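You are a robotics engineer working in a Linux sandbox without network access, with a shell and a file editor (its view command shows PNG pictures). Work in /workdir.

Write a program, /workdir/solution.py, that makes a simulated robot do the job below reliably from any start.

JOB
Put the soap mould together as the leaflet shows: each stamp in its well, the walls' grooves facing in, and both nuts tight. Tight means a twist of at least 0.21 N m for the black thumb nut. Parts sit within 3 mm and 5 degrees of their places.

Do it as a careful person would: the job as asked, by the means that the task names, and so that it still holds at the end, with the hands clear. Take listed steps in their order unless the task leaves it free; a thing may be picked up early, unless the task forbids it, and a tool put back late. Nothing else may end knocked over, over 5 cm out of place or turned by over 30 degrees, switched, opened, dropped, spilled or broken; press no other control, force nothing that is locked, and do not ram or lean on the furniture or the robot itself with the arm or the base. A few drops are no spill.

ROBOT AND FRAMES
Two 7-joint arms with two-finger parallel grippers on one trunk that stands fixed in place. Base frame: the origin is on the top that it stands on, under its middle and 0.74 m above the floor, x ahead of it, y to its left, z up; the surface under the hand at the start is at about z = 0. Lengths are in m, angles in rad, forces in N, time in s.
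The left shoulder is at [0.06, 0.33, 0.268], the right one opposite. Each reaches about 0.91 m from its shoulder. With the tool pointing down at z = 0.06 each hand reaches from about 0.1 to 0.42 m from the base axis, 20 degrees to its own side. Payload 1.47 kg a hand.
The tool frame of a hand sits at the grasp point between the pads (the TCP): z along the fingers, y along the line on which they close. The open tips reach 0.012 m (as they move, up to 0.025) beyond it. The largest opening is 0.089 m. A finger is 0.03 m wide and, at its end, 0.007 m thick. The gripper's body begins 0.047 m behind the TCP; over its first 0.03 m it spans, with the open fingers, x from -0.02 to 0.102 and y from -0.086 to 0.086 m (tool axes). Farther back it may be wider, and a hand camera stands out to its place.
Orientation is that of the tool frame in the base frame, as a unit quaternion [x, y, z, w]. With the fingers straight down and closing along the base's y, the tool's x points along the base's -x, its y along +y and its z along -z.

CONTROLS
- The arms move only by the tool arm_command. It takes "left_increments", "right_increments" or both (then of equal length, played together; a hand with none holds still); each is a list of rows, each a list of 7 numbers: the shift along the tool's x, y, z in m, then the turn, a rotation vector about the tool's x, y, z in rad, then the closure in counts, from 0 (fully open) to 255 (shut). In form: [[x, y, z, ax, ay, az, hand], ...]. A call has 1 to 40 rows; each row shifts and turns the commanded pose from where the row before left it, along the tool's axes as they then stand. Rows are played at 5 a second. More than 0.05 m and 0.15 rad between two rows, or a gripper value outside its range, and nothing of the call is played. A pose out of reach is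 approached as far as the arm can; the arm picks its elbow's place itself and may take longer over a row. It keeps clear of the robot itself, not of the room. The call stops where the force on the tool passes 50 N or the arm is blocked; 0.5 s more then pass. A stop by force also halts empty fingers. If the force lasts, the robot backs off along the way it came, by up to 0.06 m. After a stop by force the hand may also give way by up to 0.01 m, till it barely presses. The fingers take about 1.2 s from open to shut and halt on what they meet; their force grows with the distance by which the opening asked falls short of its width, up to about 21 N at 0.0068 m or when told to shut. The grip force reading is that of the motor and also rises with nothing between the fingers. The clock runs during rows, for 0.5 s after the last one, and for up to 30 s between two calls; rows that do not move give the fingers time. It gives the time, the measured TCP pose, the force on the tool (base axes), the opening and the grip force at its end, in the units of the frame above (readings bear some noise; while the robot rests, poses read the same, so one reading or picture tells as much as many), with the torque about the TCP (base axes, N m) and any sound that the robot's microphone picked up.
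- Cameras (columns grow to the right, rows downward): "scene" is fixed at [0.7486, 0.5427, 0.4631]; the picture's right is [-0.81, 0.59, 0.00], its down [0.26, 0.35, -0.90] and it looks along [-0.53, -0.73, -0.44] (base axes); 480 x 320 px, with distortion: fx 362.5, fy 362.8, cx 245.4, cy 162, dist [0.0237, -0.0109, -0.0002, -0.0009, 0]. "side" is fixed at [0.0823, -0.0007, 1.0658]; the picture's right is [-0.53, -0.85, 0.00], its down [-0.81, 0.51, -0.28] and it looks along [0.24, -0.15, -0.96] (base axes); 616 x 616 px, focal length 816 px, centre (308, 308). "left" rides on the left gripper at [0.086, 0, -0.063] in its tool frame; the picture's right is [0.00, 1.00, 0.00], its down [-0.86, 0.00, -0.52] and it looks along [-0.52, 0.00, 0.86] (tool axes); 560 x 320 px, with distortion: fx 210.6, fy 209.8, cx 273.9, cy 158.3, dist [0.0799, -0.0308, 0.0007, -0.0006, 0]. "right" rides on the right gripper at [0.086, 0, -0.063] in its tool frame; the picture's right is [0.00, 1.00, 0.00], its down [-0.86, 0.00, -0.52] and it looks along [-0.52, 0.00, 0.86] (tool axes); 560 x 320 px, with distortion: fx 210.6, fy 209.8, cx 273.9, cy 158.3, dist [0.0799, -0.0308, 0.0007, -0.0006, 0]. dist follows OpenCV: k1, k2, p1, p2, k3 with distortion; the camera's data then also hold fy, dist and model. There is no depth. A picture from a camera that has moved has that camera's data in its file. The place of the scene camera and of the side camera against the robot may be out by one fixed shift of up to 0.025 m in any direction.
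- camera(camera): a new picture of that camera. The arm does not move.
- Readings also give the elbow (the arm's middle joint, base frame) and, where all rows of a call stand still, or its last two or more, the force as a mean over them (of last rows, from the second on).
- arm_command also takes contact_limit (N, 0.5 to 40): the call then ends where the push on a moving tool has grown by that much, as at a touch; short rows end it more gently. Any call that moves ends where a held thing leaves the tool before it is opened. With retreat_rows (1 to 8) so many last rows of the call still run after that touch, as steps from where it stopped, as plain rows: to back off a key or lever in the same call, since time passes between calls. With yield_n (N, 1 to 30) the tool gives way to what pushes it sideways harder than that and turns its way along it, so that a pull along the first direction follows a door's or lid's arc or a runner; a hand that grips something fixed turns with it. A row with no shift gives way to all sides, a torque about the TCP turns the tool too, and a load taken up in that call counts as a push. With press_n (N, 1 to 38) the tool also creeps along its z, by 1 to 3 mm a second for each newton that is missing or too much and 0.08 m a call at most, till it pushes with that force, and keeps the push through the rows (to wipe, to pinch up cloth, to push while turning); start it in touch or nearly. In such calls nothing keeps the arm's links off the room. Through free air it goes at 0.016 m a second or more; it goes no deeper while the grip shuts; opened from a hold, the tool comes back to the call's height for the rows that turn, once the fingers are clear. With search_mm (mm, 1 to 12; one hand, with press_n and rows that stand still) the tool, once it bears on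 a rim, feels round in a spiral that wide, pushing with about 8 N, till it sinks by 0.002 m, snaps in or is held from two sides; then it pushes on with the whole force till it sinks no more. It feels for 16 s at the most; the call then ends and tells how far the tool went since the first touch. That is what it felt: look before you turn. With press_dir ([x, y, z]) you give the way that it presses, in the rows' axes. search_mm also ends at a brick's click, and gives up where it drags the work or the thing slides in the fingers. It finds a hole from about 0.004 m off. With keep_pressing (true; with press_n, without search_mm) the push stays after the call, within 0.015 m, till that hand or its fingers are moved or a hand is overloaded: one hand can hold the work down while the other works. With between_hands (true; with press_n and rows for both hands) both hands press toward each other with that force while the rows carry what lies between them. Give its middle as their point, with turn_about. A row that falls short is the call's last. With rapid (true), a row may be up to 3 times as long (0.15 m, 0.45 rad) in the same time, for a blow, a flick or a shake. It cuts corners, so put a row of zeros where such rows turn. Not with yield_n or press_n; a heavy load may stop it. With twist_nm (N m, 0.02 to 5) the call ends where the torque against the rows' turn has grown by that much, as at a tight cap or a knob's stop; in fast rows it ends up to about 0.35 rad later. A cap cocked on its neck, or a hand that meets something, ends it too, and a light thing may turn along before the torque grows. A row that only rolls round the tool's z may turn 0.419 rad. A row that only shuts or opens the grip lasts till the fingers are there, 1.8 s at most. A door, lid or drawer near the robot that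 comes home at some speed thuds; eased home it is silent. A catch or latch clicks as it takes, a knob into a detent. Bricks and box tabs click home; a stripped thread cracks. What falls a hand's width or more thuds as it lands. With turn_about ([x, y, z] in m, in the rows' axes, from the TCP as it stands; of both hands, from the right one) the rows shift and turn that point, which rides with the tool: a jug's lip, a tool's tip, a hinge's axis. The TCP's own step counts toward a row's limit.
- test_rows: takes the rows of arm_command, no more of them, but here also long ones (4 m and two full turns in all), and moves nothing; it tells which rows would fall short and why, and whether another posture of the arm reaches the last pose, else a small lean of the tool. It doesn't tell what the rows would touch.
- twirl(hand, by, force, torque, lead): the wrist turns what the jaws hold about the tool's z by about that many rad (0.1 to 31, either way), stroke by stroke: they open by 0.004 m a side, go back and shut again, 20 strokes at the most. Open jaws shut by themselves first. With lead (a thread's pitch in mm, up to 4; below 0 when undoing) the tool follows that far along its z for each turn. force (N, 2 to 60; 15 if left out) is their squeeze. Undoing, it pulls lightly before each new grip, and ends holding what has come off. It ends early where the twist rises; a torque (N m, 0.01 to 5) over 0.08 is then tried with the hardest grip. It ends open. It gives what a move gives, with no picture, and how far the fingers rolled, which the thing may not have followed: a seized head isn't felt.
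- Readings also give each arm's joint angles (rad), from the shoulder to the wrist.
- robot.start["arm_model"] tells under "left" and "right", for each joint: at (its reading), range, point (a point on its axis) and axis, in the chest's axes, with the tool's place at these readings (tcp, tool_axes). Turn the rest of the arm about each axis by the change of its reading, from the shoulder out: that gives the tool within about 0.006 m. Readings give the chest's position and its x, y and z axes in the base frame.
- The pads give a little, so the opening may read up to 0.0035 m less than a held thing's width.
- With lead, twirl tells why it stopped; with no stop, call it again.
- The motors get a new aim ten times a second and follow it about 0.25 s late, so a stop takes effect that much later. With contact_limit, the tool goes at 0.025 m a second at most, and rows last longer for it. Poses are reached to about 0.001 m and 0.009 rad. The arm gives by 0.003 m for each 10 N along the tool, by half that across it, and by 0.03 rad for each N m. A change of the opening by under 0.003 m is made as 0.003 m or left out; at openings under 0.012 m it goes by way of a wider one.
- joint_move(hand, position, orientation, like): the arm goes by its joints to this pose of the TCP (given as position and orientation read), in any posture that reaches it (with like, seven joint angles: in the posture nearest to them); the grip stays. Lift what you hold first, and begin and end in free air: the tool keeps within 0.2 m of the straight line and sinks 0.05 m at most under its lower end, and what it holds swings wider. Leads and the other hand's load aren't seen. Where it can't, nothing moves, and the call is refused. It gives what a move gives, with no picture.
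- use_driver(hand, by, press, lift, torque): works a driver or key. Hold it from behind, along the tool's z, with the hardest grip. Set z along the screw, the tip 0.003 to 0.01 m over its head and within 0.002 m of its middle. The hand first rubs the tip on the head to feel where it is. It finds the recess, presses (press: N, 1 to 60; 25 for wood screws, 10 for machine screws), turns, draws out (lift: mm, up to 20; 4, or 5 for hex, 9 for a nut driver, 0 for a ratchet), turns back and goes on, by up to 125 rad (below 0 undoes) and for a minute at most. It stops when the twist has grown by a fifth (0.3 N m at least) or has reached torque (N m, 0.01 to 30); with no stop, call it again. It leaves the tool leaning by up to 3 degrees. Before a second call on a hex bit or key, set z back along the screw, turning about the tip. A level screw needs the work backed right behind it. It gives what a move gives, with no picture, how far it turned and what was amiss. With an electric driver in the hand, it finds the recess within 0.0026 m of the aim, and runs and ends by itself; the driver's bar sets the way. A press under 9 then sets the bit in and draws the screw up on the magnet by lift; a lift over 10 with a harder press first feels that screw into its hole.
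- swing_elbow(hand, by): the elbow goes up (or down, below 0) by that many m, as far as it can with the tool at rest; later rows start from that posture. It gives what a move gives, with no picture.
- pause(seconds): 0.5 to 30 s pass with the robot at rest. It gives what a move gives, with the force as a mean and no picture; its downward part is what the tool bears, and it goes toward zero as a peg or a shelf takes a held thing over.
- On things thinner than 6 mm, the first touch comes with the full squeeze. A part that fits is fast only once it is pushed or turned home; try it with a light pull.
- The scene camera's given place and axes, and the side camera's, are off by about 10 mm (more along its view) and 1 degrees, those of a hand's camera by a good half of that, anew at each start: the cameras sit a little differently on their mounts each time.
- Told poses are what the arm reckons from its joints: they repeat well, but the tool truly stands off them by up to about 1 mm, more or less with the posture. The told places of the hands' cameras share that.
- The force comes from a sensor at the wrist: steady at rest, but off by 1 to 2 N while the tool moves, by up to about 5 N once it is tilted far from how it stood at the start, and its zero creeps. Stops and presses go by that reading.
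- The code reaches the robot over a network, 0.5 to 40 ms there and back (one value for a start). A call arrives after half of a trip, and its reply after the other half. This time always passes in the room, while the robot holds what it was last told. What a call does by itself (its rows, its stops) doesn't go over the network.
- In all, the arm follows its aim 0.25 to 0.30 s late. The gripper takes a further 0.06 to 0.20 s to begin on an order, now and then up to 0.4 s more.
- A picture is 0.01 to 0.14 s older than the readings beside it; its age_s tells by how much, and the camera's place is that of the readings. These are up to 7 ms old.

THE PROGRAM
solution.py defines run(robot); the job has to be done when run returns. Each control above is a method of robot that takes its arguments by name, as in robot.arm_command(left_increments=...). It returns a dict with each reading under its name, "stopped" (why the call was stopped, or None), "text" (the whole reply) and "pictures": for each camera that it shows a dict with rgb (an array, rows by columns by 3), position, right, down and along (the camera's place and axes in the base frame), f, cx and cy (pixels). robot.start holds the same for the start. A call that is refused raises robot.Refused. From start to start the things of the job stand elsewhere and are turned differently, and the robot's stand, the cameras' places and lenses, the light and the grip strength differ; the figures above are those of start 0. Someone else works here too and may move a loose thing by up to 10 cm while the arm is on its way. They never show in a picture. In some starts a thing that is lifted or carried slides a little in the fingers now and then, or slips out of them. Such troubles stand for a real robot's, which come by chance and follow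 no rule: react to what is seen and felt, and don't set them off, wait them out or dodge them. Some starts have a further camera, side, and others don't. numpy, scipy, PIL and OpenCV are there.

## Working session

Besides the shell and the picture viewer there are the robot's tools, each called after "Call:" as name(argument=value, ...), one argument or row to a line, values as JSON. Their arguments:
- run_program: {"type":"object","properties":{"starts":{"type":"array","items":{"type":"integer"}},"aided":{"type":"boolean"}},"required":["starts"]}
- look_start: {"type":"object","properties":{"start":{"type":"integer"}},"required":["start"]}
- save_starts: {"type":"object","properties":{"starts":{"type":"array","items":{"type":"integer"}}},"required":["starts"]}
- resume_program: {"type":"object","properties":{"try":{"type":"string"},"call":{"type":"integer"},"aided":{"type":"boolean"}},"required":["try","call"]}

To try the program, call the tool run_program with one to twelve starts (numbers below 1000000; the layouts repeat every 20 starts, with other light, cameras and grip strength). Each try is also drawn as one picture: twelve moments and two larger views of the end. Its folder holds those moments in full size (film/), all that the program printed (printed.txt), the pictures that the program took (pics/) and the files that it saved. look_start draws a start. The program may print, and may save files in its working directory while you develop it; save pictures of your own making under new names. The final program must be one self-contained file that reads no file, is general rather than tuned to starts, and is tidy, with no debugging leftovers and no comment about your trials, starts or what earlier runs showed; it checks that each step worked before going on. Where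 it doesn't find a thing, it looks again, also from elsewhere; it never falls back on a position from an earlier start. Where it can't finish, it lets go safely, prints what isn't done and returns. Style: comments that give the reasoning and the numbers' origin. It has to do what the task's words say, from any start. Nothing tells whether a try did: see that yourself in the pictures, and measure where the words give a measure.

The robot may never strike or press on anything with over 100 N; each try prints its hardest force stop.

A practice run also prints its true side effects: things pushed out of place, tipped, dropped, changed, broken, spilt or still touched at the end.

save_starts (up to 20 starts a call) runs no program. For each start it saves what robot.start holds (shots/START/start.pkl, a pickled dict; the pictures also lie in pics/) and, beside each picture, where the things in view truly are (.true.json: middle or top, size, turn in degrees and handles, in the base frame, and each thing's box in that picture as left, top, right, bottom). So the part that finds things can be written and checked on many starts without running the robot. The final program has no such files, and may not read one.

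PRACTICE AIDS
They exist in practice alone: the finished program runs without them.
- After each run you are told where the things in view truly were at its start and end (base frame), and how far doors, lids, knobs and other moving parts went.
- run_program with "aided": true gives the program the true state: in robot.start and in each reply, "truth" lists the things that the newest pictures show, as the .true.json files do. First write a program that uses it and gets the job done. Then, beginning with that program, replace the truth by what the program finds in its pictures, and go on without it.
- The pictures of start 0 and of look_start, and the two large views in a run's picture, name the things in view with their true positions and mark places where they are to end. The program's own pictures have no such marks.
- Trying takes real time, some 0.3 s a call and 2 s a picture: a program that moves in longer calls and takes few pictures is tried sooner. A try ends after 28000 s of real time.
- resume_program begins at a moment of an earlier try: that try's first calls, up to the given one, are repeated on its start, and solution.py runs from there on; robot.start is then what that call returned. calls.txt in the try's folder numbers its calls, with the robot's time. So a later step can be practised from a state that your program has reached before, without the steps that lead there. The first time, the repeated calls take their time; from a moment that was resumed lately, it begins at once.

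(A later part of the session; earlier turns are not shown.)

```bash
cd /workdir && ls -la . src runs && cat build.sh && cat src/10_head.py src/15_shapes.py src/16_parts.py
```

```text
.:
total 188
drwxr-xr-x  9 agent agent  4096 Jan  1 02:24 .
drwxr-xr-x 22 root  root   4096 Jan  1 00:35 ..
drwxr-xr-x  2 agent agent  4096 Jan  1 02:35 __pycache__
-rw-r--r--  1 agent agent   653 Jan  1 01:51 an.py
-rw-r--r--  1 agent agent  1430 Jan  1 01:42 ba0.py
-rw-r--r--  1 agent agent  2163 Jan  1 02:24 ba1.py
-rw-r--r--  1 agent agent    36 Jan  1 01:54 build.sh
-rw-r--r--  1 agent agent   176 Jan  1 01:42 cal0_left.npy
-rw-r--r--  1 agent agent   805 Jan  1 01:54 dev.py
-rw-r--r--  1 agent agent  4019 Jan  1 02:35 exp1.py
-rw-r--r--  1 agent agent  4212 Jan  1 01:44 geo.py
-rw-r--r--  1 agent agent 13577 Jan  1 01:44 geo0.pkl
-rw-r--r--  1 agent agent   928 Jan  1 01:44 he.py
-rw-r--r--  1 agent agent  1193 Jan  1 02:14 lg.py
-rw-r--r--  1 agent agent  1638 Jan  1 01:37 lib0.py
-rw-r--r--  1 agent agent 28082 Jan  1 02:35 main.py
-rw-r--r--  1 agent agent   782 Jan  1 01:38 mont.py
-rw-r--r--  1 agent agent   457 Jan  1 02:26 mount0.pkl
-rw-r--r--  1 agent agent  2325 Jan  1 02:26 off.py
-rw-r--r--  1 agent agent  1007 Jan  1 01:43 orth0.py
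-rw-r--r--  1 agent agent  1108 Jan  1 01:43 orth1.py
drwxr-xr-x  2 agent agent  4096 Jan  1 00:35 pics
drwxr-xr-x 16 agent agent  4096 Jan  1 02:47 runs
drwxr-xr-x 22 agent agent  4096 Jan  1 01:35 shots
-rw-r--r--  1 agent agent   622 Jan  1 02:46 solution.py
drwxr-xr-x  2 agent agent  4096 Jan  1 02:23 src
drwxr-xr-x  3 agent agent  4096 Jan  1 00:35 start0
-rw-r--r--  1 agent agent  1273 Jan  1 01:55 survey_exp.py
-rw-r--r--  1 agent agent   699 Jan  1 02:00 t1.py
-rw-r--r--  1 agent agent  1672 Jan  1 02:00 t2.py
-rw-r--r--  1 agent agent   516 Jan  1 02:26 t3.py
-rw-r--r--  1 agent agent  1639 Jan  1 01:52 tri.py
-rw-r--r--  1 agent agent   690 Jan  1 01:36 truth.py
drwxr-xr-x  2 agent agent  4096 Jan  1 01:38 v
-rw-r--r--  1 agent agent  3211 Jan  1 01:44 vlib.py

runs:
total 64
drwxr-xr-x 16 agent agent 4096 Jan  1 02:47 .
drwxr-xr-x  9 agent agent 4096 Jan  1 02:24 ..
drwxr-xr-x  3 agent agent 4096 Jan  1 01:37 002_start7
drwxr-xr-x  4 agent agent 4096 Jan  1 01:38 003_start0
drwxr-xr-x  4 agent agent 4096 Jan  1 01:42 004_start0
drwxr-xr-x  4 agent agent 4096 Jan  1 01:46 005_start0
drwxr-xr-x  4 agent agent 4096 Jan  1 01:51 006_start0
drwxr-xr-x  4 agent agent 4096 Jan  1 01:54 007_start0
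drwxr-xr-x  4 agent agent 4096 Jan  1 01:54 007_start7
drwxr-xr-x  4 agent agent 4096 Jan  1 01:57 008_start0
drwxr-xr-x  4 agent agent 4096 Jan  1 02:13 009_start0
drwxr-xr-x  4 agent agent 4096 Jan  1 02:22 010_start0
drwxr-xr-x  4 agent agent 4096 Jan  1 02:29 011_start0
drwxr-xr-x  4 agent agent 4096 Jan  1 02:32 012_start0
drwxr-xr-x  4 agent agent 4096 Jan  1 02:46 013_start0
drwxr-xr-x  4 agent agent 4096 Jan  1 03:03 014_start0

src:
total 48
drwxr-xr-x 2 agent agent  4096 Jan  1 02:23 .
drwxr-xr-x 9 agent agent  4096 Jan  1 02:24 ..
-rw-r--r-- 1 agent agent  1490 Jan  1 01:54 10_head.py
-rw-r--r-- 1 agent agent  5486 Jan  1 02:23 15_shapes.py
-rw-r--r-- 1 agent agent  3703 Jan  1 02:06 16_parts.py
-rw-r--r-- 1 agent agent 10566 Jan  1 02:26 20_view.py
-rw-r--r-- 1 agent agent  1115 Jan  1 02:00 30_find.py
-rw-r--r-- 1 agent agent  5722 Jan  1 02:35 50_hand.py
cd /workdir; cat src/*.py > main.py
"""Puts the soap mould together in the leaflet's order."""
import cv2
import numpy as np
from scipy.spatial.transform import Rotation

MM = 0.001
DEG = np.pi / 180
EX, EY, EZ = np.eye(3)


# --------------------------------------------------------------------------------------
# Poses are 4 x 4 matrices; lengths are in m.
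# --------------------------------------------------------------------------------------

def shift(x=0.0, y=0.0, z=0.0):
    pose = np.eye(4)
    pose[:3, 3] = x, y, z
    return pose


def turn(axis, angle=1.0):
    pose = np.eye(4)
    pose[:3, :3] = Rotation.from_rotvec(np.asarray(axis, float) * angle).as_matrix()
    return pose


def step(six):
    """The pose that a shift and a rotation vector describe, as in a row of arm_command."""
    return shift(*six[:3]) @ turn(six[3:6])


def six_of(pose):
    return np.r_[pose[:3, 3], Rotation.from_matrix(pose[:3, :3]).as_rotvec()]


def inv(pose):
    return np.linalg.inv(pose)


def apply(pose, points):
    return np.asarray(points, float) @ pose[:3, :3].T + pose[:3, 3]


def unit(vectors):
    return vectors / np.maximum(np.linalg.norm(vectors, axis=-1, keepdims=True), 1e-12)


def yaw_of(pose):
    return np.arctan2(pose[1, 0], pose[0, 0])


def wrap(angle):
    return (angle + np.pi) % (2 * np.pi) - np.pi


def pointing_down(position, yaw):
    """A tool pose with the fingers down and the camera's side (the tool's x) towards yaw."""
    return shift(*position) @ turn(EZ, yaw) @ turn(EX, np.pi)


# --------------------------------------------------------------------------------------
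# Shapes
# --------------------------------------------------------------------------------------

class Box:
    def __init__(self, pose, half):
        self.pose, self.half = pose, np.asarray(half, float)

    @staticmethod
    def between(x, y, z):
        """A box from its ranges in mm."""
        ends = np.array([x, y, z], float) * MM
        return Box(shift(*ends.mean(1)), abs(ends[:, 1] - ends[:, 0]) / 2)

    def moved(self, pose):
        return Box(pose @ self.pose, self.half)

    def grown(self, margin):
        return Box(self.pose, self.half + margin)

    def corners(self):
        return apply(self.pose, (np.array(list(np.ndindex(2, 2, 2))) * 2 - 1) * self.half)

    def hides(self, points, eye):
        to_box = inv(self.pose)
        start = apply(to_box, points)
        ray = apply(to_box, eye) - start + 1e-9
        first, second = (-self.half - start) / ray, (self.half - start) / ray
        enter, leave = np.minimum(first, second).max(1), np.maximum(first, second).min(1)
        return (leave > np.maximum(enter, 0)) & (enter < 1)


class Shape:
    """Edges to look for in pictures, and boxes that stand for the solid."""

    def __init__(self, spacing):
        self.spacing, self.rows, self.boxes, self.screens = spacing * MM, np.zeros((0, 13)), [], []

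    def add(self, points, tangents, first, second, weight):
        """Edge points (mm) with the normals of the two faces that meet there."""
        columns = np.broadcast_arrays(np.asarray(points) * MM, unit(np.asarray(tangents, float)), first, second)
        self.rows = np.r_[self.rows, np.c_[np.hstack(columns), np.full(len(points), weight)]]

    def line(self, a, b, first=EZ, second=EZ, weight=1.0):
        a, b = np.array(a, float), np.array(b, float)
        count = max(1, int(np.linalg.norm(b - a) * MM / self.spacing))
        self.add(a + (b - a) * ((np.arange(count) + 0.5) / count)[:, None], b - a, first, second, weight)

    def polygon(self, corners, z, weight=1.0):
        for a, b in zip(corners, corners[1:] + corners[:1]):
            self.line([*a, z], [*b, z], weight=weight)

    def circle(self, centre, radius, face=EZ, outer=False, weight=1.0, arc=(0, 360)):
        count = int(radius * MM * (arc[1] - arc[0]) * DEG / self.spacing)
        angles = (arc[0] + (arc[1] - arc[0]) * (np.arange(count) + 0.5) / count) * DEG
        out = np.c_[np.cos(angles), np.sin(angles), np.zeros(count)]
        self.add(np.array(centre) + radius * out, np.cross(EZ, out), face, out if outer else face, weight)

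    def visible_edges(self, eye):
        points, tangents, first, second, weights = np.split(self.rows, [3, 6, 9, 12], axis=1)
        sight = unit(eye - points)
        keep = np.maximum((sight * first).sum(1), (sight * second).sum(1)) > 0.05
        for box in self.screens:
            keep[keep] = ~box.hides(points[keep] + 1.5 * MM * sight[keep], eye)
        return points[keep], tangents[keep], weights[keep, 0]

    def outline(self, z):
        """The level edges at a height."""
        keep = (abs(self.rows[:, 2] - z) < 0.1 * MM) & (abs(self.rows[:, 5]) < 0.1)
        return self.rows[keep, :3], self.rows[keep, 3:6], self.rows[keep, 12]


# All sizes are in mm, measured in close-up pictures. The base's frame lies in the middle of its
# top face, with x along it.
BASE_TOP = 32 * MM
WELL_X, WELL_Y, WELL_DEPTH = 62, 27, 4
POST_TOP, STUD_X, COLLAR_TOP, STUD_TOP = 38, 132, 40.5, 61


def base_shape():
    shape = Shape(3)
    shape.polygon([(-148, -76), (148, -76), (148, 76), (-148, 76)], 0)
    for a in (-1, 1):
        for x in (-WELL_X, 0, WELL_X):
            # A well's rim blurs into the edge of its floor, so it counts for little.
            shape.circle([x, a * WELL_Y, 0], 19, weight=0.3)
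        shape.circle([a * STUD_X, 0, COLLAR_TOP], 9, weight=1.5)
        shape.screens += [Box.between([a * 123, a * 141], [-9, 9], [0, COLLAR_TOP - 1]),
                          Box.between([a * 128, a * 136], [-4, 4], [0, STUD_TOP])]
        for b in (-1, 1):
            peg = [(83.1, 44.1), (90.1, 44.1), (90.1, 51.1), (83.1, 51.1)]
            angle = [(90.6, 51.6), (101.6, 51.6), (101.6, 41.2), (105.6, 41.2),
                     (105.6, 66.6), (80.2, 66.6), (80.2, 62.6), (90.6, 62.6)]
            for corners in (peg, angle):
                shape.polygon([(a * x, b * y) for x, y in corners], POST_TOP)
            shape.screens.append(Box.between([a * 79.5, a * 106], [b * 40.5, b * 67], [0, POST_TOP - 0.5]))
    shape.boxes = shape.screens + [Box.between([-148, 148], [-76, 76], [-BASE_TOP / MM, 0])]
    return shape


BASE = base_shape()


def tip_reach(opening):
    """How far the tips reach beyond the TCP; they swing back as the jaws open (felt on the table)."""
    return np.interp(opening, [0.010, 0.037, 0.054, 0.072, 0.089], [0.025, 0.0242, 0.022, 0.018, 0.012])


def finger_boxes(opening):
    half, tip = max(opening, 0) / 2 / MM, tip_reach(opening) / MM
    boxes = []
    for side in (-1, 1):
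        boxes += [Box.between([-15.5, 15.5], [side * half, side * (half + 7)], [tip - 16, tip]),
                  Box.between([-15.5, 15.5], [side * half, side * (half + 12)], [tip - 45, tip - 16]),
                  Box.between([-15.5, 15.5], [side * half, side * (half + 20)], [tip - 62, tip - 45]),
                  Box.between([-15.5, 15.5], [side * (half + 5), side * (half + 42)], [tip - 85, tip - 58])]
    return boxes


CUT = 2.6       # half the width of a groove or slot


def plate_shape(length, thickness, grooves=(), slots=(), slot_side=1):
    """A wall or divider, 40 high, about its middle. Grooves are on +y; slots reach half way."""
    a, b, shape = length / 2, thickness / 2, Shape(1.5)
    for up in (-1, 1):
        z, face = 20 * up, up * EZ
        through = list(slots) if up == slot_side else []
        for side in (-1, 1):
            cuts = through + list(grooves if side > 0 else [])
            ends = [-a] + [x + s * CUT for x in cuts for s in (-1, 1)] + [a]
            for begin, end in zip(ends[::2], ends[1::2]):
                shape.line([begin, side * b, z], [end, side * b, z], face, side * EY, 0.4)
            shape.line([side * a, -b, z], [side * a, b, z], face, side * EX, 1.5)
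            shape.line([up * a, side * b, -20], [up * a, side * b, 20], up * EX, side * EY, 0.6)
            for x in grooves:
                shape.line([x + side * CUT, b - 4, z], [x + side * CUT, b, z], face, face, 1.5)
            for x in through:
                shape.line([x + side * CUT, -b, z], [x + side * CUT, b, z], face, face, 1.5)
            for x in slots:
                shape.line([x + up * CUT, side * b, 0], [x + up * CUT, side * b, 20 * slot_side],
                           side * EY, side * EY, 0.6)
        for x in grooves:
            shape.line([x - CUT, b - 4, z], [x + CUT, b - 4, z], face, face)
            shape.line([x + up * CUT, b, -20], [x + up * CUT, b, 20], EY, EY, 0.6)
    shape.boxes = [Box.between([-a, a], [-b, b], [-20, 20])]
    return shape


def disc_shape(radius, height, hole=0):
    shape = Shape(1.5)
    for up in (-1, 1):
        shape.circle([0, 0, up * height / 2], radius, up * EZ, outer=True)
        if hole:
            shape.circle([0, 0, up * height / 2], hole, up * EZ)
    # Three boxes turned against each other stand for the round.
    box = Box.between([-0.93 * radius, 0.93 * radius], [-radius / 2, radius / 2], [-height / 2, height / 2])
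    shape.boxes = [box.moved(turn(EZ, angle * DEG)) for angle in (0, 60, 120)]
    return shape


def bar_shape():
    shape = Shape(2)
    for up in (-1, 1):
        for side in (-1, 1):
            shape.line([-121, side * 7, 6 * up], [121, side * 7, 6 * up], up * EZ, side * EY, 0.5)
            shape.circle([side * STUD_X, 0, 6 * up], 13, up * EZ, outer=True,
                         arc=(-145, 145) if side > 0 else (35, 325))
            shape.circle([side * STUD_X, 0, 6 * up], 4.6, up * EZ, weight=1.5)
    shape.boxes = [Box.between([-121, 121], [-7, 7], [-6, 6]),
                   Box.between([-145, -119], [-12, 12], [-6, 6]), Box.between([119, 145], [-12, 12], [-6, 6])]
    return shape


class Kind:
    def __init__(self, name, count, size, shape):
        self.name, self.count, self.size, self.shape = name, count, np.array(size) * MM, shape
        self.length, self.width, self.height = self.size


STAMP_SHAPE = disc_shape(18, 14.5)
LAVENDER, PINE, HONEY = STAMPS = [Kind(name + " stamp", 2, (36, 36, 14.5), STAMP_SHAPE)
                                  for name in ("lavender", "pine", "honey")]
LONG_WALL = Kind("long wall", 2, (180, 10, 40), plate_shape(180, 10, grooves=(-31, 31)))
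SHORT_WALL = Kind("short wall", 2, (102, 10, 40), plate_shape(102, 10, grooves=(0,)))
LONG_DIVIDER = Kind("long divider", 1, (189, 4, 40), plate_shape(189, 4, slots=(-31, 31)))
CROSS_DIVIDER = Kind("cross divider", 2, (111, 4, 40), plate_shape(111, 4, slots=(0,), slot_side=-1))
BAR = Kind("clamp bar", 1, (290, 14, 12), bar_shape())
NUT = Kind("black thumb nut", 2, (30, 30, 17), disc_shape(14.5, 17, 3.8))
KINDS = STAMPS + [LONG_WALL, SHORT_WALL, LONG_DIVIDER, CROSS_DIVIDER, BAR, NUT]
```

```bash
cd /workdir && cat src/20_view.py src/30_find.py src/50_hand.py
```

```text
# --------------------------------------------------------------------------------------
# Pictures and edge fits
# --------------------------------------------------------------------------------------

class View:
    """A picture of a hand camera. Its pose follows that hand's calibration."""

    def __init__(self, picture, hand):
        self.hand, self.opening = hand, hand.opening
        axes = np.array([picture["right"], picture["down"], picture["along"]], float).T
        # The place comes from the tool's reading, since moves are reckoned in that; the picture's
        # axes have more digits than the tool's quaternion.
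        self.tool = shift(*hand.pose[:3, 3])
        self.tool[:3, :3] = Rotation.from_matrix(axes @ CAMERA_IN_TOOL[:3, :3].T).as_matrix()
        self.told = self.tool @ CAMERA_IN_TOOL
        self.focal = np.array([picture["f"], picture.get("fy", picture["f"])], float)
        self.centre = np.array([picture["cx"], picture["cy"]], float)
        self.dist = np.array(picture.get("dist", np.zeros(5)), float)
        self.rgb = cv2.GaussianBlur(np.asarray(picture["rgb"], np.float32), (0, 0), 0.6)

    @property
    def pose(self):
        return self.told @ self.hand.mount

    def pixels(self, local):
        """Pixels of points given in the camera's frame."""
        depth = np.maximum(local[..., 2], 1e-3)
        x, y = local[..., 0] / depth, local[..., 1] / depth
        k1, k2, p1, p2, k3 = self.dist
        r2 = np.minimum(x * x + y * y, 2.6)     # past the corners the polynomial folds back
        gain = 1 + r2 * (k1 + r2 * (k2 + r2 * k3))
        bent = [x * gain + 2 * p1 * x * y + p2 * (r2 + 2 * x * x),
                y * gain + p1 * (r2 + 2 * y * y) + 2 * p2 * x * y]
        return np.stack(bent, -1) * self.focal + self.centre

    def project(self, points):
        return self.pixels(apply(inv(self.pose), points))

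    def inside(self, pixels, border=3):
        size = np.array(self.rgb.shape[1::-1])
        return ((pixels >= border) & (pixels <= size - 1 - border)).all(-1)

    def sample(self, pixels, image=None):
        pixels = pixels.astype(np.float32)
        return cv2.remap(self.rgb if image is None else image, pixels[..., 0], pixels[..., 1],
                         cv2.INTER_LINEAR, borderMode=cv2.BORDER_REPLICATE)

    def fingers(self):
        """A mask of what the hand's own fingers cover."""
        mask = np.zeros(self.rgb.shape[:2], np.uint8)
        to_camera = inv(CAMERA_IN_TOOL @ self.hand.mount)
        for box in finger_boxes(self.opening):
            corners = self.pixels(apply(to_camera, box.grown(0.7 * MM).corners()))
            cv2.fillConvexPoly(mask, cv2.convexHull(np.int32(corners.round())), 1)
        return mask

    def from_above(self, grid):
        """The picture as it falls on a grid of points, and where it shows them."""
        pixels = self.project(grid)
        return self.sample(pixels), self.inside(pixels) & (self.sample(pixels, self.fingers()) == 0)

    def edge_offsets(self, pixels, normals, reach):
        """For each pixel, how far along its normal the best edge lies, and how strong that is."""
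        steps = np.arange(-reach - 1.0, reach + 1.01, 0.5)
        line = pixels[:, None] + steps[:, None] * normals[:, None]
        along = normals[:, None, ::-1] * [1, -1]
        profile = sum(self.sample(line + k * along) for k in (-1, 0, 1)) / 3
        slope = np.linalg.norm(profile[:, 2:] - profile[:, :-2], axis=2)
        before, here, after = slope[:, :-2], slope[:, 1:-1], slope[:, 2:]
        steps = steps[2:-2]
        nearness = np.exp(-(steps / reach) ** 2)
        merit = np.sqrt(here) * nearness * ((here >= before) & (here > after))
        best = np.arange(len(pixels)), merit.argmax(1)
        curve = np.minimum(before[best] - 2 * here[best] + after[best], -1e-6)
        offsets = steps[best[1]] + np.clip(0.25 * (before[best] - after[best]) / curve, -0.25, 0.25)
        # Grain and contrast both grow with the root of the brightness, so shade does not matter.
        strength = here[best] / np.sqrt(profile.mean((1, 2)) + 10) * (merit[best] > 0)
        return offsets, strength


class Fit:
    """A pose found in pictures: 'support' is the share of the expected edges that are there."""

    def __init__(self, pose, support, count):
        self.pose, self.support, self.count = pose, support, count


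def edge_terms(view, shape, pose, reach, others=()):
    """Compares a shape's visible edges with a picture.

    Gives the edge points, their offsets in pixels, their weights, the edges' strengths, and how
    the offsets change as the points shift in the shape's frame.
    """
    to_camera = inv(view.pose) @ pose
    eye = inv(to_camera)[:3, 3]
    points, tangents, weights = shape.visible_edges(eye)
    local = apply(to_camera, points)
    pixels = view.pixels(local)
    keep = view.inside(pixels, reach + 2) & (local[:, 2] > 0.02)
    keep[keep] = view.sample(pixels[None, keep], view.fingers())[0] == 0 if keep.any() else False
    for box in others:
        keep[keep] = ~box.hides(apply(pose, points[keep]), view.pose[:3, 3])
    points, tangents, weights, local, pixels = (a[keep] for a in (points, tangents, weights, local, pixels))
    if not len(points):
        return points, weights, weights, weights, points
    rates = np.stack([view.pixels(local + 1e-5 * to_camera[:3, k]) - pixels for k in range(3)], -1) / 1e-5
    running = np.einsum("nij,nj->ni", rates, tangents)
    normals = unit(running)[:, ::-1] * [1, -1]
    offsets, strength = view.edge_offsets(pixels, normals, reach)
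    # Points that crowd into one pixel tell no more than one would.
    weights = weights * np.minimum(1, np.linalg.norm(running, axis=1) * shape.spacing / 2)
    return points, offsets, weights, strength, np.einsum("ni,nij->nj", normals, rates)


def fit(views, shape, start, spread, reaches=(5, 3.5, 2.5, 2, 1.5), others=(), mount_of=None):
    """Draws a shape onto its edges in the views, by Gauss-Newton steps with a shrinking search.

    'spread' tells how far the pose may be from 'start' along and about the shape's axes. With
    'mount_of', that hand's camera mount is fitted as well.
    """
    mount_spread = [8 * MM] * 3 + [1 * DEG] * 3     # "a good half" of 10 mm and 1 degree
    stiffness = 1 / np.r_[np.maximum(spread, 1e-7), mount_spread] ** 2
    pose, support, count = start, 0.0, 0.0
    for reach in reaches:
        rates, offsets, weights, strengths = [], [], [], []
        for view in views:
            points, offset, weight, strength, rate = edge_terms(view, shape, pose, reach, others)
            to_camera = inv(view.pose) @ pose
            seen_rate = rate @ to_camera[:3, :3].T * (view.hand is mount_of)
            rates.append(np.c_[rate, np.cross(points, rate),
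                               -seen_rate, -np.cross(apply(to_camera, points), seen_rate)])
            offsets.append(offset), weights.append(weight), strengths.append(strength)
        rates, offsets, weights, strengths = map(np.concatenate, (rates, offsets, weights, strengths))
        count = weights.sum()
        if count < 5:
            return Fit(start, 0.0, count)
        trust = strengths ** 2 / (strengths ** 2 + 0.4 ** 2)
        away = np.r_[six_of(inv(start) @ pose), six_of(mount_of.mount) if mount_of else np.zeros(6)]
        change = np.zeros(12)
        for _ in range(6):
            left = offsets - rates @ change
            weight = weights * trust / (1 + (left / (0.3 * reach)) ** 2)
            change = np.linalg.solve((rates.T * weight) @ rates + np.diag(stiffness),
                                     (rates.T * weight) @ offsets - stiffness * away)
        pose = pose @ step(change[:6])
        if mount_of:
            mount_of.mount = mount_of.mount @ step(change[6:])
        support = (weights * trust * np.exp(-(left / 0.9) ** 2)).sum() / count
    return Fit(pose, support, count)


class Plan:
    """Several views laid over one level plane, as a map with x down its rows and y along them."""

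    def __init__(self, views, area, height, pitch=1.5 * MM):
        self.origin, self.pitch = np.array([area[0], area[2], height]), pitch
        x, y = np.meshgrid(np.arange(area[0], area[1], pitch), np.arange(area[2], area[3], pitch), indexing="ij")
        grid = np.stack([x, y, np.full_like(x, height)], -1)
        self.images, self.seen = map(np.array, zip(*(view.from_above(grid) for view in views)))

    def point(self, row, column):
        return self.origin + self.pitch * np.array([row, column, 0])

    def mean(self, maps):
        return (np.array(maps) * self.seen).sum(0) / np.maximum(self.seen.sum(0), 1)

    def edges(self):
        """Edge directions as doubled angles, so that clutter and edges of other heights cancel."""
        along, across = [], []
        for image in np.sqrt(self.images + 10):
            gx, gy = cv2.Sobel(image, -1, 0, 1) / 8, cv2.Sobel(image, -1, 1, 0) / 8
            xx, yy, xy = (gx * gx).sum(2), (gy * gy).sum(2), (gx * gy).sum(2)
            scale = xx + yy + 0.2 ** 2
            along.append((xx - yy) / scale), across.append(2 * xy / scale)
        return np.float32(np.dstack([self.mean(along), self.mean(across)]))

    def match(self, outline, yaws):
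        """For each place, how well the outline (points, tangents, weights) fits, and at which yaw."""
        points, tangents, weights = outline
        edges = self.edges()
        half = int(np.hypot(*points[:, :2].T).max() / self.pitch) + 2
        padded = cv2.copyMakeBorder(edges, half, half, half, half, cv2.BORDER_CONSTANT)
        best, best_yaw = np.full(edges.shape[:2], -1.0), np.zeros(edges.shape[:2])
        for yaw in yaws:
            cells = np.int32(np.round(apply(turn(EZ, yaw), points)[:, :2] / self.pitch)) + half
            doubled = 2 * (np.arctan2(tangents[:, 1], tangents[:, 0]) + yaw)
            template = np.zeros((2 * half + 1, 2 * half + 1, 2), np.float32)
            np.add.at(template, tuple(cells.T), -np.c_[np.cos(doubled), np.sin(doubled)] * weights[:, None])
            score = cv2.matchTemplate(padded, template, cv2.TM_CCORR) / weights[weights > 0].sum()
            best_yaw[score > best] = yaw
            best = np.maximum(best, score)
        return best, best_yaw

    def peaks(self, score, least, most, apart=8 * MM):
        size = 2 * int(apart / self.pitch) + 1
        top = cv2.dilate(score, np.ones((size, size), np.uint8))
        cells = np.argwhere((score >= top) & (score > least))
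        return [tuple(cell) for cell in cells[np.argsort(-score[tuple(cells.T)])][:most]]


# --------------------------------------------------------------------------------------
# Finding things
# --------------------------------------------------------------------------------------

LEVEL = [8 * MM, 8 * MM, 0.3 * MM, 0.1 * DEG, 0.1 * DEG, 3 * DEG]   # spread of what stands on the table


def find_base(views, area=(0.15, 0.5, -0.35, 0.25), others=()):
    """Gives the best fit of the base. A camera not yet calibrated misjudges its height."""
    points, tangents, weights = BASE.outline(0)
    fits = []
    for height in BASE_TOP + np.array([-10, 0, 10]) * MM:
        margin = np.array([-1, 1, -1, 1]) * 0.16
        plan = Plan(views, np.array(area) + margin, height, 2.5 * MM)
        score, yaws = plan.match((points, tangents, np.ones_like(weights)), np.arange(0, 180, 2) * DEG)
        for cell in plan.peaks(score, 0.1, 2):
            start = shift(*plan.point(*cell)) @ turn(EZ, yaws[cell])
            fits.append(fit(views, BASE, start, [8 * MM] * 3 + [1 * DEG] * 3, (4, 3, 2, 1.5), others))
    return max(fits, key=lambda found: found.support * min(found.count, 200), default=None)



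# --------------------------------------------------------------------------------------
# Moving a hand
# --------------------------------------------------------------------------------------

CAMERA_IN_TOOL = np.array([[0.0, -0.8563, -0.5164, 0.086],
                           [1.0, 0.0, 0.0, 0.0],
                           [0.0, -0.5164, 0.8563, -0.063],
                           [0.0, 0.0, 0.0, 1.0]])
COUNTS = [255, 225, 200, 150, 100, 50, 0]                       # closure against opening, as read
OPENINGS = [0.0, 0.0101, 0.0187, 0.0367, 0.0538, 0.0722, 0.0889]
UPPER_ARM, FOREARM = 0.2977, 0.3511     # between the joints of arm_model
FREE_RADIUS = 0.25                      # this far from its shoulder's axis a hand may turn any way


def tool_yaw(pose):
    """The way of the camera's side, taken from the closing line, which stays level as the tool leans."""
    return np.arctan2(pose[0, 1], -pose[1, 1])


def raised(pose, height):
    return shift(z=height) @ pose


def looking(at, yaw, lean, distance):
    """The tool pose that has a point in the middle of its picture. A lean raises the camera's side."""
    pose = pointing_down([0, 0, 0], yaw) @ turn(EY, lean)
    camera = pose @ CAMERA_IN_TOOL
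    return shift(*(np.asarray(at) - distance * camera[:3, 2] - camera[:3, 3])) @ pose


class Hand:
    """One arm. Rows count from the commanded pose, so that is tracked as 'aim'."""

    def __init__(self, robot, name):
        self.robot, self.name = robot, name
        self.side = 1 if name == "left" else -1
        self.shoulder = np.array([0.06, 0.33 * self.side, 0.268])
        self.closure = 0
        self.mount = np.eye(4)
        self.note(robot.start)
        self.aim = self.pose.copy()

    def note(self, reply):
        self.reply = reply
        self.pose = shift(*reply[self.name + "_position"])
        self.pose[:3, :3] = Rotation.from_quat(reply[self.name + "_orientation"]).as_matrix()
        self.opening = reply[self.name + "_opening"]
        self.force = np.array(reply.get(self.name + "_mean force", reply[self.name + "_ft_force"]))
        self.torque = np.array(reply[self.name + "_wrist_torque"])
        return reply

    def radius(self, pose):
        return np.linalg.norm(pose[:2, 3] - self.shoulder[:2])

    def bearing(self, pose):
        return np.arctan2(*(pose[:2, 3] - self.shoulder[:2])[::-1])

    def wrist_turn(self, pose):
        """The camera's side against the way out from the shoulder; the wrist stops near +-pi."""
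        return wrap(tool_yaw(pose) - self.bearing(pose))

    def span(self, pose):
        """From shoulder to wrist; the wrist lies 0.247 behind the TCP and 0.076 towards the elbow."""
        along = pose[:3, 2]
        behind = pose[:3, 3] - 0.247 * along - self.shoulder
        out = unit(np.cross(along, np.cross(EZ, behind)))
        return np.linalg.norm(behind - 0.076 * out)

    def path(self, targets, pace=0.04, spin=0.14):
        """Poses a row apart. The tool turns the way that its wrist allows and skirts its shoulder."""
        poses, now = [], self.aim
        for target in targets:
            ends = [now, target]
            way = target[:3, 3] - now[:3, 3]
            yaws = [self.bearing(end) + self.wrist_turn(end) for end in ends]
            leans = [six_of(inv(pointing_down(end[:3, 3], yaw)) @ end)[3:] for end, yaw in zip(ends, yaws)]
            radii = [min(self.radius(end), FREE_RADIUS) for end in ends]
            angle = np.hypot(yaws[1] - yaws[0], np.linalg.norm(leans[1] - leans[0]))
            count = int(np.ceil(max(np.linalg.norm(way) / pace, angle / spin, 1) - 1e-6))
            for t in np.arange(1, count + 1) / count:
                out = now[:3, 3] + t * way - self.shoulder
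                out[:2] *= max(1, np.interp(t, [0, 1], radii) / np.linalg.norm(out[:2]))
                pose = pointing_down(self.shoulder + out, np.interp(t, [0, 1], yaws))
                poses.append(pose @ turn(leans[0] + t * (leans[1] - leans[0])))
            now = target
        return poses

    def rows(self, poses):
        return [[*map(float, six_of(inv(a) @ b)), self.closure] for a, b in zip([self.aim] + poses, poses)]

    def play(self, poses, **options):
        """Runs through the poses; tells whether it got to the end."""
        for first in range(0, len(poses), 40):
            part = poses[first:first + 40]
            reply = self.note(self.robot.arm_command(**{self.name + "_increments": self.rows(part)}, **options))
            if reply["stopped"] or "hand out of reach" in reply["text"]:
                if "row's line" in (reply["stopped"] or ""):
                    self.aim = self.nearest_on([self.aim] + part)
                else:
                    self.aim = self.pose.copy()
                return False
            self.aim = part[-1]
        return True

    def nearest_on(self, poses):
        between = [a @ step(t * six_of(inv(a) @ b)) for a, b in zip(poses, poses[1:]) for t in np.linspace(0, 1, 11)]
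        return min(between, key=lambda pose: np.linalg.norm(pose[:3, 3] - self.pose[:3, 3]))

    def move(self, *targets, pace=0.04, settle=0, **options):
        return self.play(self.path(targets, pace) + [targets[-1]] * settle, **options)

    def reaches(self, *targets):
        poses = self.path(targets, 0.06, 0.3)
        poses = poses[::-1][::1 + len(poses) // 40][::-1]
        return "every row is in reach" in self.robot.test_rows(**{self.name + "_increments": self.rows(poses)})["text"]

    def open_to(self, width):
        self.closure = int(round(np.interp(width, OPENINGS, COUNTS)))
        self.play([self.aim])

    def look(self):
        return View(self.robot.camera(camera=self.name)["pictures"][self.name], self)
```

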